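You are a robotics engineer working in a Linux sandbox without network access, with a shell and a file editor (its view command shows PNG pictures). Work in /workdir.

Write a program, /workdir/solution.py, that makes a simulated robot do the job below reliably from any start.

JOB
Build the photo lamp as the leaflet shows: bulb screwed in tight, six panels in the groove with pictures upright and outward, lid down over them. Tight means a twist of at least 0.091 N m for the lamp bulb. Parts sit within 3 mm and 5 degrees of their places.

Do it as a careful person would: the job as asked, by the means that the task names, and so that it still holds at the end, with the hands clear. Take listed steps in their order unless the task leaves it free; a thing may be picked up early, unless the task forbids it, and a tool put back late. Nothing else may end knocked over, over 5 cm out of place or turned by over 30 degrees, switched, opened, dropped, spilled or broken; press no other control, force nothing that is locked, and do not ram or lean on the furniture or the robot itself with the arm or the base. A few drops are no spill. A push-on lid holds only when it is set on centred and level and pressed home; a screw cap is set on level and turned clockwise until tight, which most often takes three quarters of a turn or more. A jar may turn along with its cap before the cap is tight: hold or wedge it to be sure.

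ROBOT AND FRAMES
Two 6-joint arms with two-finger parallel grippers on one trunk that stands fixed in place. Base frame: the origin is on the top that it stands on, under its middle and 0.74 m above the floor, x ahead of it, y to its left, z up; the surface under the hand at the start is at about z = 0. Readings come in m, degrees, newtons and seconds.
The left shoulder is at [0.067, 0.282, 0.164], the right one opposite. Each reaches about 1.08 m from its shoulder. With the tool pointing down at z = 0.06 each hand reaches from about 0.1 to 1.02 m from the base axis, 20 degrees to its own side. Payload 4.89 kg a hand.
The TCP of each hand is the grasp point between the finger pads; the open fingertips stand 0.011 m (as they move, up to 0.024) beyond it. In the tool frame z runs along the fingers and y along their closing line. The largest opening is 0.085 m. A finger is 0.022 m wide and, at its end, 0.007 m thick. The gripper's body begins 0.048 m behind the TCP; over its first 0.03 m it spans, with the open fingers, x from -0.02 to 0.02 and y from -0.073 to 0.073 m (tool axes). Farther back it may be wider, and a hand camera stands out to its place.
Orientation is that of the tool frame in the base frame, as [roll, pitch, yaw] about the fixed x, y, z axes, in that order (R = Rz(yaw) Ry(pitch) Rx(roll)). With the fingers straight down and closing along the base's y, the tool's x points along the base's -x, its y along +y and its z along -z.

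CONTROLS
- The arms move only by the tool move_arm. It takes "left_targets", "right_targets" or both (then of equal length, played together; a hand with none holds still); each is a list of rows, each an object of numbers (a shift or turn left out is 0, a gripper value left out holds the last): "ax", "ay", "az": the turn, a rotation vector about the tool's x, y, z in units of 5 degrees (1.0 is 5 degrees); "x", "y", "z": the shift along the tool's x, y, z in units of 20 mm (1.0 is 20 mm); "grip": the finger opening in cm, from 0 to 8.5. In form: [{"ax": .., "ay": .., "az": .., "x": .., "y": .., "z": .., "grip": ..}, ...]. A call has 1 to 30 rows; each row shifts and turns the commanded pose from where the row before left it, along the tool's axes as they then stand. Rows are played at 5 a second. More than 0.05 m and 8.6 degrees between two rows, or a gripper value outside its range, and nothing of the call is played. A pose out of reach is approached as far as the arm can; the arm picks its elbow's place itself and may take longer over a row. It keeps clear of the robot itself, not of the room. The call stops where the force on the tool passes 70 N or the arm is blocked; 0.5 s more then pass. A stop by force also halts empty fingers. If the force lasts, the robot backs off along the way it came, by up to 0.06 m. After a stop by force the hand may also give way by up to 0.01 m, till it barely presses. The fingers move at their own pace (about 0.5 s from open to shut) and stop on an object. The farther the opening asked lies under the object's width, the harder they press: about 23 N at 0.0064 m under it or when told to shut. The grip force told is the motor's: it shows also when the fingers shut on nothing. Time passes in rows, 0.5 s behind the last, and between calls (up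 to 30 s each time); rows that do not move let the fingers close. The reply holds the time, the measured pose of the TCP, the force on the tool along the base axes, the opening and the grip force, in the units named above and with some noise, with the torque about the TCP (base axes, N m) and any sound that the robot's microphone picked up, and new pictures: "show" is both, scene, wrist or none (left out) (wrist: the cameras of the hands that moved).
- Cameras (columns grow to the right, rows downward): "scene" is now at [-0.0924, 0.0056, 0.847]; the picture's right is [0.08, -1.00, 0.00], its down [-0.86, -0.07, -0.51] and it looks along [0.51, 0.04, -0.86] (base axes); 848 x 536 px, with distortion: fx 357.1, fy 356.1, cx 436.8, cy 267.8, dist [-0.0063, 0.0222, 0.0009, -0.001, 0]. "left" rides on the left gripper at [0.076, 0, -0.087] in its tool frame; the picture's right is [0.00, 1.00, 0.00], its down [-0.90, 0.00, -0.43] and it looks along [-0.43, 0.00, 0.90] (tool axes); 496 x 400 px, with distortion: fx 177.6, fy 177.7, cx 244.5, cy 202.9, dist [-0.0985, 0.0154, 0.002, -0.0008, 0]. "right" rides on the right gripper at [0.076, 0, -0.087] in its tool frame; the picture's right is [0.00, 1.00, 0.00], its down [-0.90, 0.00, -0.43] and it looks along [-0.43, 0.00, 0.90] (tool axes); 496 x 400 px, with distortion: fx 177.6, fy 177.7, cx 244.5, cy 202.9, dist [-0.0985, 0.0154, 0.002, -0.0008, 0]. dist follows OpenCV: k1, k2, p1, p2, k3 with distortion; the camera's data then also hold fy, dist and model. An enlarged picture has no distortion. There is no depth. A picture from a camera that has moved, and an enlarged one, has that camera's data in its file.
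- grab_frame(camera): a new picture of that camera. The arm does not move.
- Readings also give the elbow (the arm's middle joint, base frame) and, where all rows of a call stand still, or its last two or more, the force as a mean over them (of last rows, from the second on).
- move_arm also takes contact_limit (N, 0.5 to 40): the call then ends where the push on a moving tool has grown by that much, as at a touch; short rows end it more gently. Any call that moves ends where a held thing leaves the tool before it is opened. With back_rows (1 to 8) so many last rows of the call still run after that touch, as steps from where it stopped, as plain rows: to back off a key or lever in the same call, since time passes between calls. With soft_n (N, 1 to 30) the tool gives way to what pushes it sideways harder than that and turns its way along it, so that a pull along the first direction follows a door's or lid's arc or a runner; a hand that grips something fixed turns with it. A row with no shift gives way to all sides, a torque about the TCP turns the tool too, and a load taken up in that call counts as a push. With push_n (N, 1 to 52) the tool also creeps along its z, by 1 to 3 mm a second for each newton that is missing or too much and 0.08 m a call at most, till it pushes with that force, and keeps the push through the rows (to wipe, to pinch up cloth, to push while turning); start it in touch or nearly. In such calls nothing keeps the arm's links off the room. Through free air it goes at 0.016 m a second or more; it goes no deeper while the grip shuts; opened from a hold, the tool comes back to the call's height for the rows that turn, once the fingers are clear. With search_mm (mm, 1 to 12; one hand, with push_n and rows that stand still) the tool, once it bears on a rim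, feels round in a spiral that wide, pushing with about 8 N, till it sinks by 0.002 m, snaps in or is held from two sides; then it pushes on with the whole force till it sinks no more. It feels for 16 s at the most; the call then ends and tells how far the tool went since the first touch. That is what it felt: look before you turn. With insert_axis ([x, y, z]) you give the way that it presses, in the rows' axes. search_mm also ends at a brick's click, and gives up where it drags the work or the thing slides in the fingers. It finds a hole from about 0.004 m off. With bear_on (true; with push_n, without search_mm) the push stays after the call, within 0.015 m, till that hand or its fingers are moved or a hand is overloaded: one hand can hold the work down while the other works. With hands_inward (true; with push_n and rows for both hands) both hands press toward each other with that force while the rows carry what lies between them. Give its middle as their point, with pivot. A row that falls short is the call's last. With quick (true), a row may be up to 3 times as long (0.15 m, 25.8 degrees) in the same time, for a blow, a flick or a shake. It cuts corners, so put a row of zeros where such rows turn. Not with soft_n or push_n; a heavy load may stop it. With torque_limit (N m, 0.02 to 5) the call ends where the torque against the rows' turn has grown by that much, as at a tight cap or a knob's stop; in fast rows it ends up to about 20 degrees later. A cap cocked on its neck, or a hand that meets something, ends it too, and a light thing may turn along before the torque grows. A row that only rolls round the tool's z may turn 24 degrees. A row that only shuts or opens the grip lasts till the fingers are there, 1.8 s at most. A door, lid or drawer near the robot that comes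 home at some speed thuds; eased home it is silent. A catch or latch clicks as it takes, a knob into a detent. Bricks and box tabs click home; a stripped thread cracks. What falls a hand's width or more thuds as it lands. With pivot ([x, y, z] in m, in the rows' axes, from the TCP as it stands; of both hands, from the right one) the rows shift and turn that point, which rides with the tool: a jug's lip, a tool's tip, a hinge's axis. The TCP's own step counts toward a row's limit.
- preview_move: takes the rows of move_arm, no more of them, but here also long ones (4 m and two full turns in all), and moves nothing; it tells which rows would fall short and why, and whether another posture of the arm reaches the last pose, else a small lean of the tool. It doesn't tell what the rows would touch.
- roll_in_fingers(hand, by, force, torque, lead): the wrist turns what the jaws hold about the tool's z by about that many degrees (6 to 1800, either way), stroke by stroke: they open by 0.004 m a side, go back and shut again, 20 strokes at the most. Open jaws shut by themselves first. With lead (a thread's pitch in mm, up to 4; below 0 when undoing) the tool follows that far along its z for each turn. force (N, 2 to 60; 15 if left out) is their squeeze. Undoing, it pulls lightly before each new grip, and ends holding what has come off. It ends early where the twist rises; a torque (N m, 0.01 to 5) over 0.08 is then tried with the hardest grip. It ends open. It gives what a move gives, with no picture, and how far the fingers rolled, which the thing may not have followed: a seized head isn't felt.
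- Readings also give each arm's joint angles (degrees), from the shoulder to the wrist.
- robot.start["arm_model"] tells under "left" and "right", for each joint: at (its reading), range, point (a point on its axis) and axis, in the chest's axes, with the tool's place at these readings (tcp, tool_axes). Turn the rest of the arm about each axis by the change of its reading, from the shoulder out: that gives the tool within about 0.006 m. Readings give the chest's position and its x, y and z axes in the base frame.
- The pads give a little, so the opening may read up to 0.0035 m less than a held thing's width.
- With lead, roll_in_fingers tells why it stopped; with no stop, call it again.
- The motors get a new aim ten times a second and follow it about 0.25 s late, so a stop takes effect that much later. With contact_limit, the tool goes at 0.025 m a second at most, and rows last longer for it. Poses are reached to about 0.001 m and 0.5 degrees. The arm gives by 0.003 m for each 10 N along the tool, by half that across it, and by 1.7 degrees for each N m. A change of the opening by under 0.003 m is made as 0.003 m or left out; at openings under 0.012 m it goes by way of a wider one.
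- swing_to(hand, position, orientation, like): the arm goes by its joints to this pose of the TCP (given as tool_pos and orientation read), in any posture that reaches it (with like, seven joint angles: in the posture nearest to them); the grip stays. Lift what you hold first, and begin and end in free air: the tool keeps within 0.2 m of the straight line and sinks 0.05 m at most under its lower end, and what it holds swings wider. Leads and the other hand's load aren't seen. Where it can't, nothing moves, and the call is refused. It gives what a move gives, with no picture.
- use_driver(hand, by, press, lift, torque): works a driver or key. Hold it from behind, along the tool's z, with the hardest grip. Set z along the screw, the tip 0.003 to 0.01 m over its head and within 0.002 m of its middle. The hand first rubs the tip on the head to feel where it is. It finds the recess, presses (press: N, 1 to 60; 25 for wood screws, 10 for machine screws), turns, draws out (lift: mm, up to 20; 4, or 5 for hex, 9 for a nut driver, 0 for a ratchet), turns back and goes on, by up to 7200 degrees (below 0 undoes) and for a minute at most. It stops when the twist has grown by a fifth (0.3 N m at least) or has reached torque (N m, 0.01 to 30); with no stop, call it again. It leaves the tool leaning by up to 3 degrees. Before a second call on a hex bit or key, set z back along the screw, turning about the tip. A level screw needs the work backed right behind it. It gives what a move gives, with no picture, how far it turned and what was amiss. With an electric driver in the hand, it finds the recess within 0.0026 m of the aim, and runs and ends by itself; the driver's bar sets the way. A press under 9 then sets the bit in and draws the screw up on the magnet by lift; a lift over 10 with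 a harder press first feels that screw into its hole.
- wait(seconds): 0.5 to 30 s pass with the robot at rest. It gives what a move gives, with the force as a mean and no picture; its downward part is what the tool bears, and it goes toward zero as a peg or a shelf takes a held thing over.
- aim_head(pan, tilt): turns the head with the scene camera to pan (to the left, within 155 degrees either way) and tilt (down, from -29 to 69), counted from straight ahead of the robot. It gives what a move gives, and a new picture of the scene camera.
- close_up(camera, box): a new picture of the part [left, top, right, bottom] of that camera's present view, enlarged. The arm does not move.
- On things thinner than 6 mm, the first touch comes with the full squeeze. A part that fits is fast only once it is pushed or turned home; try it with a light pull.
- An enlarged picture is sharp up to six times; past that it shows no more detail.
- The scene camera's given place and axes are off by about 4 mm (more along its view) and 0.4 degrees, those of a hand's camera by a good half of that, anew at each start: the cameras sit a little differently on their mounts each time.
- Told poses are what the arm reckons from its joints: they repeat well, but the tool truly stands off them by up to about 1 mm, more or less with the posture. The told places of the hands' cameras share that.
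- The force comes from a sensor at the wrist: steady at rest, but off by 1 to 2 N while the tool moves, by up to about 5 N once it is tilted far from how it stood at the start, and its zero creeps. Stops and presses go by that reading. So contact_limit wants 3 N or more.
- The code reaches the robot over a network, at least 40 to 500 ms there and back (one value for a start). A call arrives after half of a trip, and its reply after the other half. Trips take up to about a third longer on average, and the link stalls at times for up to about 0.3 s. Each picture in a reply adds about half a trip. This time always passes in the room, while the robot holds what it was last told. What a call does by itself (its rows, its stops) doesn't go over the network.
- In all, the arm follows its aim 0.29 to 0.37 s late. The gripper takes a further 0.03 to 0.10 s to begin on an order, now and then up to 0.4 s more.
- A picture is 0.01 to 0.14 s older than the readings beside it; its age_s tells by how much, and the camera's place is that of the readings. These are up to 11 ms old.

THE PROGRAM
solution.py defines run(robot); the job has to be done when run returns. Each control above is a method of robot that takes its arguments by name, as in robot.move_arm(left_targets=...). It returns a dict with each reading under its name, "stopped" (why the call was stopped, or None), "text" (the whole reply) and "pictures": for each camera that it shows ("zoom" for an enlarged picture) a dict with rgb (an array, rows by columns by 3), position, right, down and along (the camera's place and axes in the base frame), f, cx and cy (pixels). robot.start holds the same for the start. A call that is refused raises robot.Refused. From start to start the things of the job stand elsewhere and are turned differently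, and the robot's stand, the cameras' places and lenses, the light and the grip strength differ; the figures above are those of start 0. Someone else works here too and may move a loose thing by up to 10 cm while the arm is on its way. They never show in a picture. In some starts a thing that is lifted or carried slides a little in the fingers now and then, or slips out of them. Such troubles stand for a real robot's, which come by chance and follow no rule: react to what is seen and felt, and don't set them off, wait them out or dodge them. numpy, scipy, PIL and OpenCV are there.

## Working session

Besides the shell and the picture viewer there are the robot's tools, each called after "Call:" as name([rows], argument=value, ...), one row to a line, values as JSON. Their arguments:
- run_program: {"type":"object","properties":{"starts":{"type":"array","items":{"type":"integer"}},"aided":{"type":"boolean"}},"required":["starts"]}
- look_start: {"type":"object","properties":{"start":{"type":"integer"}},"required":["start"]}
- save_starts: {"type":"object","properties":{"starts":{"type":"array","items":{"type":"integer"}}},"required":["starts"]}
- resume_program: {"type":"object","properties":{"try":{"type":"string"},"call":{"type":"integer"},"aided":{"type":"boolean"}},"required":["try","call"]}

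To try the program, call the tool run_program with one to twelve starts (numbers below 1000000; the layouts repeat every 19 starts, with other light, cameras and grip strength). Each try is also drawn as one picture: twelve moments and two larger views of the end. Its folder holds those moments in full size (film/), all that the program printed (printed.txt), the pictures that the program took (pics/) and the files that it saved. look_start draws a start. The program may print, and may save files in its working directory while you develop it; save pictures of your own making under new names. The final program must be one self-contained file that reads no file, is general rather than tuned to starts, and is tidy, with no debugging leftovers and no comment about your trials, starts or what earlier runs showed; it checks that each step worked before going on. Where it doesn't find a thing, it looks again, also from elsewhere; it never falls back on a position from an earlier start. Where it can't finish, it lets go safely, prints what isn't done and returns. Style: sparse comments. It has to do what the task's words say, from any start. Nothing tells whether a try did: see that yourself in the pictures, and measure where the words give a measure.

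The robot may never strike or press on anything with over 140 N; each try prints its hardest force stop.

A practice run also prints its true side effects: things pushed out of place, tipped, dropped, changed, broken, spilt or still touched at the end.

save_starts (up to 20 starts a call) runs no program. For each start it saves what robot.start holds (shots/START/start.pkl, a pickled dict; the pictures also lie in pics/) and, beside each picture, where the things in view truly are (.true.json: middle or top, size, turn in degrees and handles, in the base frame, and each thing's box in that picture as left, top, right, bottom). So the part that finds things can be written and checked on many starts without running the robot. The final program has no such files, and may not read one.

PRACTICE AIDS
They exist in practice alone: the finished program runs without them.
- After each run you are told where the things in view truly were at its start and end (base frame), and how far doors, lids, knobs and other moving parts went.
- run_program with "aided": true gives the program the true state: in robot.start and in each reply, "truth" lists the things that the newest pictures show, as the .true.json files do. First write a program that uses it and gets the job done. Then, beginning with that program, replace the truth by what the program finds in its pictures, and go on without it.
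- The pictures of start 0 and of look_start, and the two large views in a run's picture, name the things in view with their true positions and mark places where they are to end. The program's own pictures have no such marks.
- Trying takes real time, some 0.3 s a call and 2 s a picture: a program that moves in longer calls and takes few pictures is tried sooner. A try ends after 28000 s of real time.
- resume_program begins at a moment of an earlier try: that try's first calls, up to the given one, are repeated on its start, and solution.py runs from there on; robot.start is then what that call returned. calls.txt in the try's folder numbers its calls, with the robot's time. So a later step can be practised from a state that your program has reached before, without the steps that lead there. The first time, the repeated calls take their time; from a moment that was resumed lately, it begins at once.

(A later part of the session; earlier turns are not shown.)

```bash
cd /workdir && cat src/30_see.py src/40_bench.py
```

```text
# ---------------------------------------------------------------- finding the parts

BENCH = np.array([0.33, -0.08, 0.0]), np.array([0.30, 0.66])


def peaks(score, count, radius):
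    score = score.copy()
    for _ in range(count):
        i, j = np.unravel_index(score.argmax(), score.shape)
        yield i, j
        cv2.circle(score, (int(j), int(i)), int(radius), -9.0, -1)


def vote(view, channel, edges, z, yaws, count=3, area=BENCH, step=0.002):
    """The best places (score, pose) for a level outline whose left side is high in the channel."""
    rgb, seen, P = view.plan(area[0] * [1, 1, 0] + z * Z, area[1], step)
    field = slopes(channel(rgb), 1.0, 0.03) * seen[..., None]
    half = int(np.linalg.norm(edges[:, :2], axis=1).max() / step) + 2
    best, which = np.full(seen.shape, -9, np.float32), np.zeros(seen.shape)
    for yaw in yaws:
        e = placed(flat(0, 0, yaw), edges)
        j, i = (e[:, :2] / step + half).round().astype(int).T
        score = 0
        for k, weights in enumerate((-e[:, 4], e[:, 3])):
            kernel = np.zeros((2 * half + 1,) * 2, np.float32)
            np.add.at(kernel, (i, j), weights / len(e))
            score = score + cv2.filter2D(field[..., k], -1, kernel, borderType=cv2.BORDER_CONSTANT)
        which[score > best] = yaw
        best = np.maximum(best, score)
    return [(best[i, j], flat(*P[i, j, :2], which[i, j])) for i, j in peaks(best, count, 0.04 / step)]


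def slid(T, x):
    return nudge(T, [x[0], x[1], 0, 0, 0, x[2]])


def silhouette(edges, low, eye):
    """Of an upright prism with these top edges: the lower edge of each side that faces the eye, else the upper one."""
    facing = ((eye - edges[:, :3]) * np.cross(edges[:, 3:6], Z)).sum(1) > 0
    edges = edges.copy()
    edges[facing, 2] = low
    return edges


def reverse(edges):
    return edges * [1, 1, 1, -1, -1, -1]


def nearest_match(view, T, edges, channel, spread=0.016, swing=6):
    """The place near T where these edges of a thing on the bench fit best."""
    pixel = np.linalg.norm(view.eye - T[:3, 3]) / view.focal[0]
    poses = [slid(T, [0, 0, yaw]) for yaw in steps(swing, 2)]
    shifts = grid(steps(spread, 0.001), steps(spread, 0.001), [0.0])
    _, k, shift = view.best_shift([placed(P, edges) for P in poses], shifts, channel, max(1.0, 0.0007 / pixel))
    return shifted(poses[k], shift)


def same_way(T, like, period):
    """T turned by a multiple of its symmetry to lie closest to `like`."""
    off = heading(T[:3, :3].T @ like[:3, 0])
    return T @ flat(0, 0, off - wrap(off, period))


# The base: origin on the bench, x towards a corner.

PLATE_EDGES = outline(hexagon(PLATE, PLATE_Z), 20)
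RIM_EDGES = outline(hexagon(RIM, PLATE_Z), 14)


def base_hull(B, top=PLATE_Z):
    return apply(B, np.vstack([hexagon(RIM + 0.002, 0), hexagon(RIM + 0.002, top)]))


def groove(B, face):
    """Where a panel's foot belongs; y points outward."""
    return B @ flat(0, 0, 30 + 60 * face) @ flat(GROOVE, 0, -90, GROOVE_Z)


def base_outline(B, eye, filled=()):
    """Its edges, and which of them lie against the inside of a panel. A panel on the near side shows its own edge."""
    edges = np.vstack([PLATE_EDGES, reverse(silhouette(RIM_EDGES, 0, apply(inv(B), eye)))])
    walled = np.zeros(len(edges), bool)
    for face in filled:
        side = slice(20 * face, 20 * face + 20)
        if apply(inv(groove(B, face)), eye)[1] > 0:
            edges[side, :2] *= (GROOVE + PANEL[1] / 2) / PLATE
        else:
            walled[side] = True
    return edges, walled


def fit_base(view, B, filled=(), slack=(0.002, 0.002, 2), reaches=(5, 3, 2)):
    """Shadows blur the corner between plate and panel, but their hues differ."""
    edges, walled = base_outline(B, view.eye, filled)
    parts = {view: edges[~walled]}
    if walled.any():
        parts[view.through(woodiness)] = reverse(edges[walled])
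    fit = Fit(list(parts), lambda x, view: (placed(slid(B, x), parts[view]), 1), slack, reaches)
    return slid(B, fit.x), fit


def base_guesses(view, area=BENCH):
    edges = np.vstack([PLATE_EDGES, reverse(RIM_EDGES)])
    return [B for score, B in vote(view, brightness, edges, PLATE_Z, steps(30, 3), 4, area) if score > 0.2]


def fit_plate(view, B):
    """The base's pose as it seems to a camera that may sit askew, or None."""
    fit = Fit([view], lambda x, _: (placed(nudge(B, x), PLATE_EDGES), 1), [0.005] * 3 + [3] * 3, (max(3, view.focal[0] / 60), 5, 3, 2))
    return nudge(B, fit.x) if fit.good[0].mean() > 0.65 else None


def find_base(view, area=BENCH):
    for B in base_guesses(view, area):
        if fit_plate(view, B) is not None:
            return fit_base(view, B, reaches=(max(3, view.focal[0] / 60), 3))[0]
    return None


def calibrate(views, bases):
    """The camera's true seat on the hand, from views of the base: (mount, base, miss in pixels)."""
    tips = hexagon(PLATE, PLATE_Z)
    seen = [view.pixels(apply(B, tips)) for view, B in zip(views, bases)]
    start = flat(*bases[0][:2, 3], heading(bases[0][:3, 0]))
    scale = np.array([0.003] * 3 + [0.5] * 3 + [0.02, 0.02, 5])

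    def residuals(s):
        x = s * scale
        for view in views:
            view.remount(x[:6])
        P = apply(slid(start, x[6:]), tips)
        return np.r_[np.concatenate([(view.pixels(P) - uv).ravel() for view, uv in zip(views, seen)]) / 0.4, s]

    s = least_squares(residuals, np.zeros(9)).x
    miss = 0.4 * np.sqrt(np.mean(residuals(s)[:-9] ** 2))
    return s[:6] * scale[:6], slid(start, s[6:] * scale[6:]), miss


def switch_face(views, B):
    """The side of the base that bears the red switch."""
    patch = grid(steps(0.006, 0.001), [0.0095, 0.011], np.arange(-0.006, 0.006, 0.001))
    redness = np.zeros(6)
    for face in range(6):
        P = apply(groove(B, face), patch)
        for view in views:
            r, g, b = view.colours(P).T + 6
            redness[face] = max(redness[face], np.percentile(np.log(r / np.maximum(g, b)) * view.sees(P), 85))
    return int(redness.argmax())


# The panel board: origin on the bench, x across the panels.

BOARD_EDGES = outline(rectangle(0.075, 0.098, BOARD_Z), 24)
HOLDER_EDGES = np.vstack([outline(rectangle(0.0088, 0.0355, HOLDER_Z) + h, 7) for h in HOLDERS])


def board_hull(D):
    return apply(D, corners([-0.075, -0.098, 0], [0.075, 0.098, 0.1]))


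def holder(D, k):
    """The foot of the panel in holder k; y points to the board's front."""
    return D @ flat(*HOLDERS[k][:2], 90, BOARD_Z)


def track_board(view, D):
    eye = apply(inv(D), view.eye)
    edges = np.vstack([silhouette(BOARD_EDGES, 0, eye), reverse(silhouette(HOLDER_EDGES, BOARD_Z, eye))])
    D = nearest_match(view, D, edges, woodiness)
    fit = Fit([view.through(woodiness)], lambda x, _: (placed(slid(D, x), edges), 1), (0.002, 0.002, 2), (4, 2))
    return slid(D, fit.x), fit


def find_board(view, area=BENCH):
    edges = np.vstack([BOARD_EDGES, reverse(HOLDER_EDGES[np.abs(HOLDER_EDGES[:, 4]) > 0.5])])
    for score, D in vote(view, woodiness, edges, BOARD_Z + 0.004, steps(90, 3), area=area):
        D, fit = track_board(view, D)
        if score > 0.2 and fit.share > 0.45:
            return D
    return None


# A panel: origin at the middle of its foot, z up, y through the picture.

def panel_hull(T, play=0.0, low=0.0):
    """With `play`, it takes in how far the top may lean."""
    return apply(T, np.vstack([rectangle(PANEL[0] / 2, 0.002, low), rectangle(PANEL[0] / 2 + play / 2, 0.002 + play, PANEL[2])]))


def panel_foot(view, T, spread=0.014):
    """A held panel shows edge-on, as a plain strip that ends at its foot: how far that seems off towards the camera."""
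    side = np.sign(apply(inv(T), view.eye)[0])
    tick = 0.25 * np.linalg.norm(view.eye - T[:3, 3]) / view.focal[0]
    s = steps(spread, tick)
    strip = np.array([view.colours(apply(T, np.outer(side * (PANEL[0] / 2 + s), X) + y * Y)) for y in (-0.001, 0, 0.001)])
    strip /= strip[:, :16].mean() + 20
    change = 4 * np.linalg.norm(gaussian_filter1d(strip, 4, axis=1, order=1, mode="nearest"), axis=2).mean(0)
    clutter = np.cumsum(np.maximum(change - 0.02, 0)) / 4
    k = np.argmax(np.log1p(change[16:] / 0.02) - 12 * clutter[:-16]) + 16
    return s[k] if change[k] > 0.02 else 0.0


def panel_sideways(view, T):
    """T, leaning in the fingers as the long edges of that strip show."""
    x = np.sign(apply(inv(T), view.eye)[0]) * PANEL[0] / 2
    edges = np.vstack([segment([x, y, 0], [x, y, 0.06], 30, 0.03) for y in (-0.002, 0.002)])
    top = pose(PANEL[2] * Z)

    def leaning(x):
        return nudge(T @ top, [0, x[0], 0, x[1], 0, 0]) @ inv(top)

    fit = Fit([view], lambda x, _: (placed(leaning(x), edges), 0), [0.0003, 0.5], (4, 2))
    print("sideways", fit.x, fit.share, fit.count)
    return leaning(fit.x) if fit.share > 0.5 else T


def panel_lean(view, T, spread=0.009):
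    """How far the top of the panel standing at T lies off along its y, and how clearly it shows."""
    tick = 0.0001
    s = steps(spread + 0.002, tick)
    P = apply(T, grid(steps(0.024, 0.002), s, [PANEL[2]]))
    strip = view.colours(P).reshape(-1, len(s), 3)
    seen = view.sees(P).reshape(-1, len(s)).all(1)
    if seen.sum() < 6:
        return 0.0, 0.0
    profile = strip[seen].mean(0)
    rise = gaussian_filter1d(profile, 3, axis=0, order=1, mode="nearest") * 10 / profile.mean()
    width = int(round(PANEL[1] / tick))
    score = np.sqrt(np.maximum(rise[:-width].mean(1), 0.01) * np.maximum(-rise[width:].min(1), 0.01))
    return s[score.argmax() + width // 2], score.max()


# The lid: origin at the middle of its lower edge, x towards a corner.

LID_EDGES = outline(hexagon(RIM, LID_TOP), 16)


def lid_hull(T):
    return apply(T, np.vstack([hexagon(RIM + 0.001, 0), hexagon(RIM + 0.001, LID_TOP), KNOB_TOP * Z]))


def fit_lid(views, T, slack=(0.005, 0.005, 0.005, 6, 6, 3), reaches=(12, 6, 3, 2)):
    shapes = {id(view): np.vstack([silhouette(LID_EDGES, 0, apply(inv(T), view.eye)), circle(0.011, KNOB_TOP, 24)]) for view in views}
    signs = np.r_[-np.ones(len(LID_EDGES)), np.zeros(24)]
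    fit = Fit(views, lambda x, view: (placed(nudge(T, x), shapes[id(view)]), signs), slack, reaches)
    return nudge(T, fit.x), fit


def find_lid(view, area=BENCH):
    score, T = vote(view, darkness, LID_EDGES, BOARD_Z + LID_TOP, steps(30, 3), 1, area)[0]
    return shifted(T, BOARD_Z * Z) if score > 0.5 else None


# The bulb: origin at the tip of its thread, z towards the dome.

def bulb_hull(T):
    rings = ((0.004, 0), (0.0135, 0.015), (0.0135, 0.058), (0.007, BULB_LENGTH + 0.001))
    return apply(T, np.vstack([circle(r, z, 12)[:, :3] for r, z in rings]))


def bulb_outline(T, eye):
    """Its silhouette in its own axes, running anticlockwise as the eye sees it."""
    eye = apply(inv(T), eye)
    near = np.hypot(*eye[:2])
    facing = flat(0, 0, heading(eye))
    edge = np.arccos(min(BULB_R / max(near, 1e-6), 0.9))
    x, y = BULB_R * np.cos(edge), BULB_R * np.sin(edge)
    parts = [segment([x, y, COLLAR], [x, y, DOME], 16), segment([x, -y, DOME], [x, -y, COLLAR], 16)]

    sight = np.array([near, 0, eye[2] - DOME])
    toward, sine = unit(sight), BULB_R / np.linalg.norm(sight)
    up = np.cross(toward, Y)
    a = np.linspace(0.15, np.pi - 0.15, 20)[:, None]
    rim = 0.985 * BULB_R * (sine * toward + np.sqrt(1 - sine ** 2) * (np.cos(a) * Y + np.sin(a) * up))
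    parts.append(np.c_[DOME * Z + rim, np.cos(a) * up - np.sin(a) * Y])

    slant = np.degrees(np.arctan2(near, eye[2] - COLLAR))
    radius, z, side = (BULB_R, COLLAR, 1) if slant < 35 else (0.0095, 0.013, 1 if slant < 90 else -1)
    a = np.linspace(-1.0, 1.0, 10)
    parts.append(np.c_[side * radius * np.cos(a), radius * np.sin(a), z + 0 * a, -side * np.sin(a), np.cos(a), 0 * a])
    return placed(facing, np.vstack(parts))


def fit_bulb(views, T, slack, reaches=(8, 4, 2)):
    """slack is for shifts along and turns about the bulb's axes; the turns are about its middle."""
    def moved(x):
        return nudge(T @ pose(0.035 * Z), np.r_[x, 0]) @ pose(-0.035 * Z)

    shapes = {id(view): bulb_outline(T, view.eye) for view in views}
    fit = Fit(views, lambda x, view: (placed(moved(x), shapes[id(view)]), 0), slack, reaches)
    return moved(fit.x), fit


def lying_bulb(middle, yaw):
    """x points down, z along the heading yaw."""
    axis = turn(yaw * Z) @ X
    return pose(middle - 0.04 * axis, np.c_[-Z, np.cross(axis, -Z), axis])


def white_spots(view, count=5):
    """Middles of white patches about as wide as the bulb, clearest first."""
    step = 0.002
    rgb, seen, P = view.plan(BENCH[0] + (BOARD_Z + BULB_R) * Z, BENCH[1], step)
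    white = whiteness(rgb)
    small, large = (cv2.morphologyEx(white, cv2.MORPH_OPEN, cv2.getStructuringElement(cv2.MORPH_ELLIPSE, (k, k)))
                    for k in (9, 23))
    score = cv2.GaussianBlur((small - large) * (small - np.median(white[seen]) > 0) * seen, (0, 0), 4)
    return [P[i, j] for i, j in peaks(score, count, 0.045 / step) if score[i, j] > 0.06]


def find_bulb(view, spot, spread=0.018):
    """The bulb near a spot of the picture, lying or standing in its ring: (score, pose), or None."""
    def at(z):
        return view.eye + (spot - view.eye) * (z - view.eye[2]) / (spot[2] - view.eye[2])

    shifts = grid(steps(spread, 0.002), steps(spread, 0.002), [0.0])
    blur = max(1.0, 0.0012 * view.focal[0] / np.linalg.norm(spot - view.eye))
    lying = [lying_bulb(at(BOARD_Z + BULB_R), yaw) for yaw in range(0, 360, 10)]
    first = lying[view.best_shift([placed(T, bulb_outline(T, view.eye)) for T in lying], shifts, whiteness, blur)[1]]
    middle, yaw = apply(first, 0.04 * Z), heading(first[:3, 2])
    guesses = [(lying_bulb(middle, yaw + flip), [0.004, 0.004, 0.004, 8, 1]) for flip in (0, 180)]
    guesses.append((pose(at(0.05) - 0.04 * Z), [0.004, 0.004, 0.001, 2, 2]))
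    results = []
    for T, slack in guesses:
        shape = placed(T, bulb_outline(T, view.eye))
        T = shifted(T, view.best_shift([shape], shifts, whiteness, blur)[2])
        T, fit = fit_bulb([view], T, slack, (3 * blur, 1.5 * blur, 2))
        score = view.best_shift([placed(T, bulb_outline(T, view.eye))], np.zeros((1, 3)), whiteness, 1.5)[0]
        body, thread = (np.median(brightness(view.colours(apply(T, grid(steps(0.003, 0.003), steps(0.003, 0.003), z)))))
                        for z in ([0.03, 0.04, 0.05], [0.003, 0.005, 0.007]))
        if T[2, 2] < 0.7:
            score += 0.3 * np.clip(body - thread - 0.35, -1, 0)
        results.append((score * (0.5 + 0.5 * fit.share), T))
    return max(results, key=lambda result: result[0])


# The leaflet: origin at the middle of its foot, x to its back.

def leaflet_points(T, step=0.02):
    y, z = grid(steps(0.22, step), np.arange(0, 0.281, step)).T
    return apply(T, np.c_[0.4 * z, y, z])


def find_leaflet(view):
    foot = segment(0.21 * Y, -0.21 * Y, 100, 0)
    score, T = vote(view, brightness, foot, 0.0, steps(36, 1.5), 1, (np.array([0.46, -0.1, 0]), [0.16, 0.6]), 0.004)[0]
    return T if score > 0.4 else None
# ---------------------------------------------------------------- the bench

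MAST = beads([0, 0, 0], [0, 0, 0.8], 0.045)
PANEL_BALLS = np.vstack([beads([-0.0275, 0, z], [0.0275, 0, z], 0.004) for z in (0.004, 0.03, 0.06, 0.088)])
BULB_BALLS = beads(0.01 * Z, DOME * Z, BULB_R)
LID_BALLS = np.vstack([np.c_[outline(hexagon(r, 0.006), 5)[:, :3], np.full(30, 0.008)] for r in (0.03, 0.06)]
                      + [[0, 0, 0.022, 0.014]])
BASE_BALLS = np.c_[outline(hexagon(0.055, 0.012), 5)[:, :3], np.full(30, 0.012)]
LOOKOUTS = [(0.33, -0.2), (0.33, 0.1), (0.3, -0.38), (0.42, -0.05), (0.25, -0.05)]
HIGH = 0.38
WAYPOINTS = grid([0.2, 0.3, 0.4], steps(0.5, 0.125), [0.18, 0.25, HIGH])


class Bench:
    """Keeps track of the things on the bench and moves the arms among them."""

    def __init__(self, robot):
        readings = dict(robot.start)
        self.left, self.right = (Arm(robot, name, readings) for name in ("left", "right"))
        self.base = self.board = self.lid = self.bulb = self.leaflet = self.switch = None
        self.waiting = list(range(len(HOLDERS)))
        self.filled, self.failed = [], []
        self.turned = None
        self.tight = self.closed = False

    def other(self, arm):
        return self.right if arm is self.left else self.left

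    def carrier(self):
        return next((arm for arm in (self.left, self.right) if arm.load), None)

    def panels(self):
        waiting = [holder(self.board, k) for k in self.waiting] if self.board is not None else []
        return waiting + [groove(self.base, face) for face in self.filled]

    def bulb_pose(self):
        return self.bulb if self.turned is None else self.base @ pose(BULB_HOME * Z)

    def obstacles(self, arm, beside=None):
        """Balls that fill all the arm must keep off; the other hand is at `beside`, else where it is now."""
        other = self.other(arm)
        beside = other.aim if beside is None else beside
        parts = [MAST, other.body(beside), carried(beside, self.fingers(other))]
        things = [(self.base, BASE_BALLS), (self.lid, LID_BALLS), (self.bulb_pose(), BULB_BALLS)]
        parts += [carried(T, balls) for T, balls in things + [(T, PANEL_BALLS) for T in self.panels()] if T is not None]
        if self.leaflet is not None:
            points = leaflet_points(self.leaflet, 0.025)
            parts.append(np.c_[points, np.full(len(points), 0.012)])
        return np.vstack(parts)

    @staticmethod
    def fingers(arm):
        balls = {"panel": PANEL_BALLS, "bulb": BULB_BALLS, "lid": LID_BALLS}
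        return FINGERS if arm.load is None else np.vstack([FINGERS, carried(arm.held, balls[arm.load])])

    @staticmethod
    def berth(arm):
        return downward([0.5, 0.29 * arm.side, 0.44], -60 * arm.side)

    def fits(self, arm, poses, margin=0.004):
        """Whether the arm can stand at all these poses while the other one is parked."""
        obstacles = self.obstacles(arm, self.berth(self.other(arm)))
        return all(arm.reaches(T, 2) and arm.room(T, obstacles).min() > margin for T in poses)

    def stand(self, arm, place, offset, swing=0):
        """An upright tool pose at this offset (tool axes) from a place, turned by about `swing` from the present one."""
        wish = heading(-arm.aim[:3, 0]) + swing
        for yaw in sorted(range(-180, 180, 15), key=lambda yaw: abs(wrap(yaw - wish))):
            T = downward(place, yaw) @ pose(offset)
            if self.fits(arm, [T], 0.01):
                return T
        raise Trouble(f"the {arm.name} arm can't get over {place.round(3)}")

    def travel(self, arm, goal, grip=None):
        """Goes straight to the goal where that is clear, else over the top or by a detour."""
        arm.rebase()
        obstacles, extra, start = self.obstacles(arm), self.fingers(arm), arm.aim
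        need = np.minimum(np.minimum(arm.room(start, obstacles, extra), arm.room(goal, obstacles, extra)) - 0.003, 0.015)

        def raised(T, z):
            return shifted(T, max(z - T[2, 3], 0) * Z)

        def ways():
            yield []
            for z in (0.16, 0.22, 0.3, HIGH):
                yield [raised(start, z), raised(goal, z)]
            for place in WAYPOINTS[cdist(WAYPOINTS, [start[:3, 3], goal[:3, 3]]).sum(1).argsort()]:
                for via in (pose(place, goal[:3, :3]), pose(place, start[:3, :3]), downward(place, 0)):
                    for first, last in product((place[2], 0), repeat=2):
                        yield [raised(start, first), via, raised(goal, last)]

        for stops in ways():
            if all(arm.reaches(T) and np.all(arm.room(T, obstacles, extra) > need) for T in stops):
                poses = arm.way([start, *stops, goal])
                if poses and all(np.all(arm.room(T, obstacles, extra) > need) for T in poses):
                    return arm.play(poses, grip)
        raise Trouble(f"the {arm.name} arm has no clear way to {goal[:3, 3].round(3)}")

    def park(self, arm):
        if gap(arm.aim, self.berth(arm))[0] > 0.01:
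            self.travel(arm, self.berth(arm))

    def go(self, arm, goal, grip=None):
        self.park(self.other(arm))
        self.travel(arm, goal, grip)

    def look(self, arm, points=None, *, past=()):
        """A picture that knows what the tall things and the hand's load hide, but for those named in `past`."""
        view = arm.look(points)
        if "load" not in past and arm.load is not None:
            view.own.append({"panel": panel_hull, "bulb": bulb_hull, "lid": lid_hull}[arm.load](arm.thing))
        return self.screen(view, past)

    def screen(self, view, past=()):
        view.hidden = []
        if "panels" not in past:
            view.hidden += [panel_hull(T, 0.005, 0.021) for T in self.panels()]
        if "bulb" not in past and self.bulb_pose() is not None:
            view.hidden.append(bulb_hull(self.bulb_pose()))
        return view

    def overviews(self, arm):
        """Whole pictures of the bench, from one place after another."""
        for x, y in LOOKOUTS:
            spot = downward([x, y, 0.35], 0)
            if self.fits(arm, [spot]):
                self.go(arm, spot)
                yield self.look(arm, past=("panels", "bulb"))

    def mask(self, view, but=None):
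        """Hides the known things in a picture, so that the others stand out."""
        hulls = {"base": (self.base, base_hull), "board": (self.board, board_hull), "lid": (self.lid, lid_hull),
                 "leaflet": (self.leaflet, leaflet_points)}
        view.hidden += [hull(T) for name, (T, hull) in hulls.items() if T is not None and name != but]
        return view

    def survey(self):
        for arm in (self.left, self.right):
            arm.move(shifted(arm.aim, (HIGH - arm.aim[2, 3]) * Z), step=0.04)
        finders = {"leaflet": find_leaflet, "base": find_base, "board": find_board, "lid": find_lid}
        for view in self.overviews(self.right):
            for name, find in finders.items():
                if getattr(self, name) is None:
                    setattr(self, name, find(self.mask(view)))
            missing = [name for name in finders if getattr(self, name) is None]
            if not missing:
                return
        raise Trouble("can't find the " + " or the ".join(missing))

    def search(self, arm, name, find):
        for view in self.overviews(arm):
            found = find(self.mask(view, name))
            if found is not None:
                return found
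        raise Trouble(f"can't find the {name}")

    def accept_base(self, view, B, **how):
        """Takes over the base's pose if the picture shows it near B."""
        before = self.base
        self.base = same_way(B, before, 60)
        B, fit = fit_base(self.screen(view), self.base, self.filled, **how)
        print("base", (B - before)[:2, 3] * 1000, heading(B[:3, 0]), fit.share, fit.count)
        found = fit.share > 0.55 and fit.count > 20
        self.base = B if found else before
        return found

    def see_base(self, arm, view=None):
        """Measures the base from where the hand is; tells whether it could do so without moving."""
        view = view or self.look(arm, base_hull(self.base))
        if self.accept_base(view, self.base, slack=(0.0007, 0.0007, 0.7), reaches=(3, 2)):
            return True
        edges = base_outline(self.base, view.eye, self.filled)[0]
        if self.accept_base(view, nearest_match(self.screen(view), self.base, edges, brightness)):
            return True
        for view in self.overviews(arm):
            for B in base_guesses(self.mask(view, "base")):
                if self.accept_base(view, B):
                    return False
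        raise Trouble("can't find the base")

    def see_board(self, arm):
        """Measures the panel board from where the hand is; tells whether it was where it had been."""
        D, fit = track_board(self.look(arm, board_hull(self.board)), self.board)
        print("board", D[:2, 3], heading(D[:3, 0]), fit.share, fit.count)
        if fit.share > 0.45 and fit.count > 20:
            self.board = D
            return True
        self.board = self.search(arm, "board", find_board)
        return False

    def calibrate(self, arm):
        """Looks at the base from four sides to learn how the camera sits, and where the switch is."""
        for _ in range(4):
            if arm.calibrated:
                return
            views, bases = [], []
            ahead = -arm.side * arm.solve(downward(self.base[:3, 3] + 0.15 * Z, 0))[0][0]
            for yaw, z in ((-135, 0.17), (-45, 0.135), (45, 0.17), (135, 0.135)):
                spots = [downward(self.base[:3, 3] + z * Z, ahead + yaw) @ pose([0.02, 0, -up]) for up in (0, 0.04, 0.08)]
                spot = next((T for T in spots if self.fits(arm, [T], 0.012)), None)
                if spot is None:
                    continue
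                self.go(arm, spot, 0.085)
                view = self.look(arm, base_hull(self.base))
                fits = (fit_plate(view, same_way(B, self.base, 60)) for B in base_guesses(view, (self.base[:3, 3], 0.11)))
                B = next((B for B in fits if B is not None), None)
                if B is None:
                    self.base = same_way(self.search(arm, "base", find_base), self.base, 60)
                    break
                self.base = flat(*B[:2, 3], heading(B[:3, 0]))
                views.append(view)
                bases.append(B)
            if len(views) >= 3:
                mount, base, miss = calibrate(views, bases)
                print("calibrated", arm.name, mount, base[:3, 3], heading(base[:3, 0]), miss)
                if miss < 0.8:
                    arm.mount, arm.calibrated, self.base = mount, True, base
                    self.switch = switch_face(views, base)
        if not arm.calibrated:
            raise Trouble(f"can't calibrate the {arm.name} camera on the base")
```

```bash
cd /workdir && cat src/50_bulb.py src/60_panels.py
```

```text
# ---------------------------------------------------------------- the bulb

def pinch(place, R, tilt, depth, width):
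    """Tool pose whose fingertips, shut to this width, pass a place by `depth`; it tilts about the closing line."""
    return backed(pose(place, R @ turn(tilt * Y)), fingertip(width) - depth + 0.0001 * abs(tilt))


# Tool poses in the bulb's axes, the upright ones first. For a lying bulb x points down.
BULB_GRASPS = {
    "dome": [pinch(DOME * Z, downward(Z, yaw)[:3, :3], tilt, 0.021, 2 * BULB_R)
             for tilt in (0, 15, -15, 25, -25, 35, -35, 42, -42) for yaw in range(0, 360, 30)],
    "neck": [pinch(0.022 * Z, np.c_[-side * Z, side * Y, X], side * tilt, 0.0098, 2 * BULB_R)
             for tilt in (0, -15, 15, -25, -35) for side in (1, -1)],
    "ends": [pinch(BULB_LENGTH / 2 * Z, np.c_[side * Y, side * Z, X], tilt, 0.0098, BULB_LENGTH)
             for tilt in (0, 12, -12, 22, -22, 30, -30, 38, -38) for side in (1, -1)]}
SPAN = {"dome": 2 * BULB_R, "neck": 2 * BULB_R, "ends": BULB_LENGTH}
NEXT_GRASPS = {"ends": ("neck", [flat(0, 0, spin) @ G for spin in (130, -130) for G in BULB_GRASPS["neck"][:2]]),
               "neck": ("dome", [pinch(DOME * Z, np.c_[X, -Y, -Z], 0, 0.015, 2 * BULB_R)])}
SPARE = 0.013
ENTRY_Z, TIGHT = 0.0355, 0.13


def grasp_kind(arm):
    axis = arm.held[:3, 2]
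    return "ends" if abs(axis[1]) > 0.7 else "dome" if axis[2] < -0.6 else "neck"


def stands_upright(bulb):
    return bulb[2, 2] > 0.7


def squared(bulb):
    """The bulb's pose, made plumb or level."""
    middle = apply(bulb, 0.04 * Z)
    return pose(middle - 0.04 * Z) if stands_upright(bulb) else lying_bulb(middle, heading(bulb[:3, 2]))


def locate_bulb(bench):
    bench.bulb = None
    for view in bench.overviews(bench.right):
        bench.mask(view, "lid")
        guesses = sorted((find_bulb(view, spot) for spot in white_spots(view)), key=lambda guess: -guess[0])
        print("bulb guesses", [(round(s, 2), T[:3, 3]) for s, T in guesses])
        for score, T in guesses[:2]:
            if score > 0.45:
                spot = apply(T, 0.04 * Z)
                score, T = find_bulb(bench.look(bench.right, spot + corners([-0.06] * 3, [0.06] * 3)), spot)
                print("bulb near", spot, score, T[:3, 3], T[:3, 2])
                if score > 0.55:
                    bench.bulb = T
                    return
    raise Trouble("can't find the bulb")


def plan_bulb(bench):
    """An arm and a grasp; the kinds of grasp that have failed least come first."""
    kinds = ["dome"] if stands_upright(bench.bulb) else sorted(("neck", "ends"), key=bench.failed.count)
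    for margin, kind, arm in product((0.02, 0.01, 0.004), kinds, (bench.right, bench.left)):
        for G in BULB_GRASPS[kind]:
            grasp = squared(bench.bulb) @ G
            if bench.fits(arm, [grasp, backed(grasp, 0.055), backed(grasp, 0.1), shifted(grasp, 0.02 * Z)], margin):
                return arm, kind, G
    raise Trouble("the bulb is out of reach")


def pick_bulb(bench):
    locate_bulb(bench)
    arm, kind, G = plan_bulb(bench)
    print("BULB", arm.name, kind, angle(-Z, (squared(bench.bulb) @ G)[:3, 2]))
    views = []
    for distance in (0.10, 0.055):
        bench.go(arm, backed(squared(bench.bulb) @ G, distance), 0.085)
        views.append(bench.look(arm, bulb_hull(bench.bulb), past=("bulb",)))
        slack = [0.003, 0.003, 0.003, 2, 2] if kind == "dome" else [0.005, 0.003, 0.003, 4, 0.5]
        bench.bulb, fit = fit_bulb(views, bench.bulb, slack, (20, 10, 5, 3))
        print("bulb fit", fit.x, fit.share, apply(bench.bulb, 0.033 * Z), bench.bulb[:3, 2])
        if fit.good[-1].sum() < 0.5 * fit.seen[-1].sum():
            raise Trouble("the bulb has moved")
    grasp = squared(bench.bulb) @ G
    arm.move(backed(grasp, 0.035), SPAN[kind] + SPARE)
    bench.failed.append(kind)
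    if arm.feel(grasp, 6.0) and gap(arm.tool, grasp)[0] > 0.003:
        raise Trouble("something is in the way of the fingers at the bulb")
    arm.close_on("bulb", bench.bulb, SPAN[kind])
    bench.failed.pop()
    bench.bulb = None
    out = shifted(arm.aim, 0.02 * Z)
    arm.play(route(arm.aim, out, step=0.005) + route(out, backed(out, 0.05), step=0.015))
    return arm


def see_held_bulb(bench, arm, watchers, slack):
    views = [bench.look(watcher, np.vstack([bulb_hull(T) for T in arm.slides()]), past=("load", "panels"))
             for watcher in watchers]
    for view in views[1:]:
        view.hidden += views[0].own
    T, fit = max((fit_bulb(views, T, slack, (14, 7, 3)) for T in arm.slides()), key=lambda result: result[1].share)
    print("held bulb", (inv(arm.thing) @ T)[:3, 3] * 1000, fit.share, fit.count)
    if fit.share > 0.5:
        arm.held = inv(arm.tool) @ T


def plan_meeting(bench, giver, grasps):
    """Where the bulb is to be passed on, with both hands slanting down towards each other, and the taker's grasp."""
    taker = bench.other(giver)
    for place, swing, G in product(grid([0.30, 0.25, 0.35], [-0.05, -0.12], [0.16, 0.2, 0.26]), (0, 20, -20), grasps):
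        a, b = giver.held[2, :3], G[:3, 2]
        down, across = unit(a + b), unit(b - a)
        R = np.c_[-Z, -taker.side * Y, -taker.side * X] @ np.c_[down, across, np.cross(down, across)].T
        T = pose(place, turn(swing * Z) @ R)
        giving, taking = T @ inv(giver.held), T @ G
        if (distances(carried(giving, HAND), carried(taking, HAND)).min() > 0 and bench.fits(giver, [giving, backed(giving, 0.06)], 0.012)
                and bench.fits(taker, [taking, backed(taking, 0.07)], 0.012)):
            return T, G
    raise Trouble("there is no room to pass the bulb to the other hand")


def hand_over(bench, giver):
    """The other hand takes the bulb: from between its ends by the neck, from the neck by the dome."""
    taker = bench.other(giver)
    opening = SPAN[grasp_kind(giver)] + SPARE
    kind, grasps = NEXT_GRASPS[grasp_kind(giver)]
    giver.held = giver.held @ flat(0, 0, heading(giver.held[2]))
    T, G = plan_meeting(bench, giver, grasps)
    bench.go(giver, T @ inv(giver.held))
    bench.travel(taker, backed(T @ G, 0.06), 0.085)
    see_held_bulb(bench, giver, (giver, taker), [0.002, 0.001, 0.003, 1, 4])
    taker.move(backed(giver.thing @ G, 0.035), SPAN[kind] + SPARE)
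    if taker.feel(giver.thing @ G, 4.0) and gap(taker.tool, giver.thing @ G)[0] > 0.003:
        raise Trouble("something is in the way of the fingers at the bulb")
    taker.close_on("bulb", giver.thing, SPAN[kind])
    giver.let_go(opening)
    giver.move(backed(giver.aim, 0.06), step=0.015)
    see_held_bulb(bench, taker, (taker, giver), [0.001, 0.0005, 0.001, 0.5, 2])
    return taker


def free_arc(bench, arm, tool_at):
    """The longest clockwise turn (first yaw, degrees) that the hand can make over the socket."""
    obstacles = bench.obstacles(arm, bench.berth(bench.other(arm)))
    best, run = [], []
    for yaw in range(180, -541, -10):
        T = tool_at(yaw)
        run = run + [yaw] if arm.reaches(T, 2) and arm.room(T, obstacles).min() > 0.008 else []
        best = max(best, run, key=len)
    if len(best) < 7:
        raise Trouble("there is no room to turn the hand over the socket")
    return best[0], min(best[0] - best[-1], 240)


def helix(start, centre, degrees, pitch=0.0, step=8.0):
    """Poses that turn clockwise about an upright axis and sink by this pitch."""
    turns = np.linspace(0, degrees, int(np.ceil(abs(degrees) / step)) + 1)[1:]
    return [flat(*centre[:2], -a, -pitch * a / 360) @ pose(-centre * [1, 1, 0]) @ start for a in turns]


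def start_thread(bench, arm):
    """Sets the held bulb into the socket and gives it its first turn."""
    def tool_for(z, yaw):
        axis = arm.held[:3, 2]
        R = downward(Z, yaw)[:3, :3] @ turn(angle(axis, -Z) * unit(np.cross(axis, -Z) + 1e-12))
        return pose(bench.base[:3, 3] + z * Z - R @ arm.held[:3, 3], R)

    for _ in range(4):
        yaw, arc = free_arc(bench, arm, lambda yaw: tool_for(ENTRY_Z, yaw))
        bench.go(arm, tool_for(SOCKET_Z + 0.03, yaw))
        if bench.see_base(arm) and gap(arm.aim, tool_for(SOCKET_Z + 0.03, yaw))[0] < 0.005:
            break
    see_held_bulb(bench, arm, (arm,), [0.0005, 0.0003, 0.002, 0.3, 2])
    arm.settle(tool_for(SOCKET_Z + 0.022, yaw))
    touched = arm.feel(tool_for(SOCKET_Z + 0.003, yaw), 4.0, 0.003) or arm.feel(tool_for(ENTRY_Z - 0.008, yaw), 4.0, 0.001)
    off = arm.thing[:3, 3] - bench.base[:3, 3] - ENTRY_Z * Z
    print("tip", off * 1000)
    if not touched or np.hypot(*off[:2]) > 0.003 or off[2] > 0.012:
        raise Trouble("the bulb does not enter the socket")
    arm.move(shifted(arm.aim, -0.001 * Z))
    arm.follow(helix(arm.aim, bench.base[:3, 3], arc, PITCH), torque_limit=0.09)
    arm.let_go(2 * BULB_R + SPARE)
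    bench.turned = arc
    arm.move(backed(arm.aim, 0.045), step=0.015)


def tighten(arm):
    """Presses the base down through the bulb and turns on in small steps; gives the twist that lasted."""
    arm.move(shifted(arm.aim, -0.003 * Z))
    twists = [0.0] * 3
    for _ in range(24):
        arm.follow(route(arm.aim, arm.aim @ flat(0, 0, 2.5), swing=1.3))
        twists.append(arm.read("ft_torque")[2])
        if twists[-1] > 0.25 or min(twists[-3:]) > 0.155:
            break
    print("twists", twists)
    return np.mean(twists[-3:])


def screw_tight(bench):
    def bulb():
        return bench.base @ pose(max(ENTRY_Z - PITCH * bench.turned / 360, BULB_HOME) * Z)

    def tool_at(yaw):
        return downward(apply(bulb(), 0.051 * Z), yaw)

    arm = min((bench.left, bench.right), key=lambda arm: gap(arm.aim, bench.base)[0])
    for _ in range(4):
        yaw, arc = free_arc(bench, arm, tool_at)
        bench.go(arm, backed(tool_at(yaw), 0.05), 2 * BULB_R + SPARE)
        if bench.see_base(arm) and gap(arm.aim, backed(tool_at(yaw), 0.05))[0] < 0.005:
            break
    for _ in range(2400 // arc):
        if arm.feel(tool_at(yaw), 6.0) and gap(arm.tool, tool_at(yaw))[0] > 0.004:
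            raise Trouble("something is in the way of the fingers at the socket")
        idle = arm.read("ft_torque")[2]
        arm.grip(0.0)
        if arm.width < BULB_R:
            bench.turned = None
            raise Trouble("the bulb is not in its socket")
        turned = bench.turned
        arm.move(shifted(arm.aim, -0.001 * Z))
        stopped = arm.follow(helix(arm.aim, arm.aim[:3, 3], arc, step=8.0 if turned + arc < 1000 else 3.0), torque_limit=0.07)
        bench.turned = turned + (yaw - heading(-arm.aim[:3, 0]) + 20) % 360 - 20
        firm = stopped and tighten(arm) - idle > TIGHT
        bench.tight = firm and bench.turned > 500
        print("turned", bench.turned, firm)
        if firm and not bench.tight:
            arm.play(helix(arm.aim, arm.aim[:3, 3], turned - bench.turned))
            bench.turned = turned
        arm.let_go(2 * BULB_R + SPARE)
        if bench.tight:
            return arm.move(shifted(arm.aim, 0.06 * Z))
        arm.play(arm.way([arm.aim, shifted(tool_at(yaw), 0.004 * Z)]))
    raise Trouble("the bulb does not get tight")


def fit_the_bulb(bench):
    if bench.turned is None:
        arm = bench.carrier() or pick_bulb(bench)
        while grasp_kind(arm) != "dome":
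            arm = hand_over(bench, arm)
        start_thread(bench, arm)
    screw_tight(bench)


# ---------------------------------------------------------------- the panels

# Tool poses in a panel's axes, the upright ones first.
PANEL_GRASPS = [downward(0.064 * Z, yaw) @ pose(R=turn(tilt * Y)) for tilt in (0, -12, -22, -30, 12, 22) for yaw in (0, 180)]
PANEL_OPENING = 0.025
DEPTH = PLATE_Z - GROOVE_Z
OVER = 0.12
SLIDE_PER_OFFSET = 4.0


def clears(bench, arm, T, margin):
    return bench.fits(arm, [shifted(T, z * Z) for z in (0, 0.06, OVER)], margin)


def plan_panel(bench, face):
    """An arm, a holder and a grasp that suit both the holder and the groove."""
    for margin, arm, G in product((0.012, 0.004), (bench.left, bench.right), PANEL_GRASPS):
        if clears(bench, arm, groove(bench.base, face) @ G, margin):
            for k in sorted(bench.waiting, key=lambda k: (HOLDERS[k][0], -HOLDERS[k][1])):
                if clears(bench, arm, holder(bench.board, k) @ G, margin):
                    return arm, k, G
    raise Trouble("no panel can be brought to the groove")


def hover_over_board(bench, arm, place, grip=None):
    """Goes to a pose in the board's axes and measures the board from there."""
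    for _ in range(5):
        bench.go(arm, bench.board @ place, grip)
        if bench.see_board(arm) and gap(arm.aim, bench.board @ place)[0] < 0.005:
            return
    raise Trouble("the panel board does not stay in place")


def pick_panel(bench, arm, k, G):
    """Lifts a panel out of its holder and measures it against the bare board; tells whether it seems to have slid."""
    hover_over_board(bench, arm, shifted(holder(np.eye(4), k) @ G, 0.068 * Z), PANEL_OPENING)
    T = holder(bench.board, k)
    arm.settle(shifted(T @ G, 0.06 * Z))
    if arm.feel(T @ G):
        raise Trouble("something is in the way of the fingers at the panel")
    bench.waiting.remove(k)
    arm.close_on("panel", T, PANEL[1])
    arm.held = inv(G) @ pose((T @ G - arm.tool)[2, 3] * Z)
    out, up = shifted(arm.aim, 0.02 * Z), shifted(arm.aim, (OVER + 0.003) * Z)
    try:
        arm.play(route(arm.aim, out, step=0.005) + route(out, up, step=0.02))
    except Slipped:
        bench.waiting.append(k)
        raise
    arm.move(shifted(up, -0.027 * np.sign(HOLDERS[k][0] + 0.001) * bench.board[:3, 0]), step=0.015)
    view = look_at_foot(bench, arm)
    arm.held = inv(arm.tool) @ panel_sideways(view, arm.thing)
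    if centre_foot(arm, view, 0.0012):
        return False
    arm.held = pose(np.clip(SLIDE_PER_OFFSET * panel_foot(view, arm.thing), 0, 0.04) * Z) @ arm.held
    return True


def look_at_foot(bench, arm):
    return bench.look(arm, apply(arm.thing, corners([-0.045, -0.01, 0], [0.045, 0.01, 0.05])), past=("load", "panels"))


def centre_foot(arm, view, limit):
    """Corrects the held panel along its width, if its foot shows within this limit of its place."""
    off = panel_foot(view, arm.thing)
    print("held panel", off * 1000)
    if abs(off) < limit:
        arm.held = arm.held @ pose(np.sign(apply(inv(arm.thing), view.eye)[0]) * off * X)
    return abs(off) < limit


def regrip_panel(bench, arm, face):
    """Stands the panel on the base's rim between loosened fingers, which squares it, and grips it afresh."""
    def depth():
        return (arm.tool[2, 3] - PLATE_Z) - PANEL_GRASPS[0][2, 3]

    rim = groove(bench.base, face) @ pose([0, 0.005, DEPTH])
    arm.move(shifted(arm.aim, 0.02 * Z))
    arm.settle(shifted(rim, (arm.thing - rim)[2, 3] * Z) @ inv(arm.held))
    touched = arm.feel(shifted(rim, 0.006 * Z) @ inv(arm.held), 4.0, 0.003) or arm.feel(shifted(arm.tool, -(depth() + 0.008) * Z), 4.0, 0.002)
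    print("stands", depth() * 1000, (inv(rim) @ arm.thing)[:3, 3] * 1000)
    if not touched or depth() > 0.05:
        raise Trouble("the panel does not find the base's rim")
    T = shifted(arm.thing, (rim - arm.thing)[2, 3] / arm.tool[2, 2] * arm.tool[:3, 2])
    arm.let_go(0.01)
    arm.feel(backed(arm.tool, depth() / arm.tool[2, 2]), 4.0, 0.002)
    arm.close_on("panel", T, PANEL[1])
    arm.move(shifted(arm.aim, 0.008 * Z))
    centre_foot(arm, look_at_foot(bench, arm), 0.008)


def insert_panel(bench, arm, face):
    """Lowers the panel into the groove, feeling round for it if need be; tells whether it reached the floor."""
    def tool_for(height):
        return groove(bench.base, face) @ pose(height * Z) @ inv(arm.held)

    def foot():
        return (inv(groove(bench.base, face)) @ arm.thing)[:3, 3]

    touched = any(arm.feel(tool_for(DEPTH + height), 4.0, step) for height, step in ((0.007, 0.004), (0.004, 0.002), (0.0015, 0.002)))
    print("foot", foot() * 1000)
    if not touched and not arm.feel(shifted(arm.tool, -(foot()[2] + 0.004) * Z), 4.0, 0.001):
        raise Trouble("the groove is not where it was")
    print("foot after", foot() * 1000)
    if 0.008 < foot()[2] < DEPTH + 0.005:
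        arm.search()
        print("foot searched", foot() * 1000)
    return foot()[2] < 0.006


def seat_panel(bench, arm, face, sure):
    """Sets the held panel into the groove; unless its place in the fingers is sure, it is gripped afresh first."""
    def over():
        return groove(bench.base, face) @ pose(OVER * Z) @ inv(arm.held)

    for _ in range(5):
        bench.go(arm, over())
        view = bench.look(arm, np.vstack([base_hull(bench.base), panel_hull(arm.thing)[:4]]))
        if bench.see_base(arm, view) and gap(arm.aim, over())[0] < 0.004:
            break
    arm.settle(shifted(over(), -0.008 * Z))
    if not (sure and panel_foot(view, arm.thing) < 0.0015 and insert_panel(bench, arm, face)):
        print("REGRIP")
        regrip_panel(bench, arm, face)
        arm.settle(shifted(over(), (DEPTH + 0.008 - OVER) * Z))
        if not insert_panel(bench, arm, face):
            raise Trouble("a panel does not enter the groove")
    arm.let_go(0.016)
    bench.filled.append(face)
    arm.move(shifted(arm.aim, 0.07 * Z), step=0.01)


def fit_a_panel(bench):
    """The three sides opposite the switch come first."""
    face = next(face for face in (bench.switch + np.array([3, 2, 4, 1, 5, 0])) % 6 if face not in bench.filled)
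    arm, sure = bench.carrier(), False
    if arm is None:
        arm, k, G = plan_panel(bench, face)
        print("PANEL", face, arm.name, k, turn_of(G[:3, :3]))
        sure = not pick_panel(bench, arm, k, G)
    seat_panel(bench, arm, face, sure)


def see_leans(bench, arm, swing=0):
    """Looks down into the lamp: how far the top of each panel lies outward of its place."""
    for _ in range(3):
        bench.go(arm, bench.stand(arm, bench.base[:3, 3], [-0.072, 0, -0.16], swing), PANEL_OPENING)
        view = bench.look(arm, base_hull(bench.base, 0.11))
        before = bench.base
        if bench.see_base(arm, view) and gap(before, bench.base)[0] < 0.006:
            view.hidden = []
            leans, clearness = np.array([panel_lean(view, groove(bench.base, face)) for face in range(6)]).T
            print("LEANS", arm.name, leans * 1000, clearness.round(1), bench.base[:2, 3])
            return leans
    raise Trouble("can't see into the lamp")


def right_panel(bench, arm, face, lean, past):
    """A panel tips over till a wall of the groove holds it. Tipped fully one way, its foot lies at the other wall;
    nudged from there just past upright, it rests on that wall."""
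    def tool_for(y, z=0.041):
        return groove(bench.base, face) @ pose([0, y, z]) @ G

    G = next((G for G in PANEL_GRASPS if bench.fits(arm, [groove(bench.base, face) @ pose(z * Z) @ G for z in (0.041, 0.071)], 0.008)), None)
    if G is None:
        return
    bench.go(arm, tool_for(0, 0.071), PANEL_OPENING)
    arm.settle(tool_for(0, 0.055))
    side, play = np.sign(lean), (arm.width - PANEL[1]) / 2
    if not arm.feel(tool_for(0)):
        if abs(lean) < 0.004:
            arm.settle(tool_for(side * play))
            arm.settle(tool_for(side * (play + 0.0043)), 0.001)
        arm.settle(tool_for(-side * (play - 0.002)), 0.002)
        arm.settle(tool_for(-side * (play + past)), 0.0007)
        print("nudged", face, lean * 1000, ((inv(groove(bench.base, face)) @ arm.tool)[1, 3] + side * play) * 1000)
        arm.move(shifted(arm.aim, side * 0.003 * groove(bench.base, face)[:3, 1]), step=0.0003)
    arm.play(route(arm.aim, tool_for(0)) + route(tool_for(0), tool_for(0, 0.071)))


def right_the_panels(bench, arm):
    """Gives the leans that are left. A last look from the opposite side evens out the camera's errors."""
    leans = see_leans(bench, arm)
    for past, allowed in ((0.0008, 0.0016), (0.0012, 0.0018), (0.0016, 0.002), (0.001, 0.0022), (0.0018, 0.0024)):
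        if np.abs(leans).max() < allowed:
            break
        for face in np.argsort(leans):
            if abs(leans[face]) >= allowed:
                right_panel(bench, arm, face, leans[face], past)
        leans = see_leans(bench, arm)
    first = bench.base
    leans = (leans + see_leans(bench, arm, 180)) / 2
    bench.base = shifted(bench.base, (first - bench.base)[:3, 3] / 2)
    return leans
```

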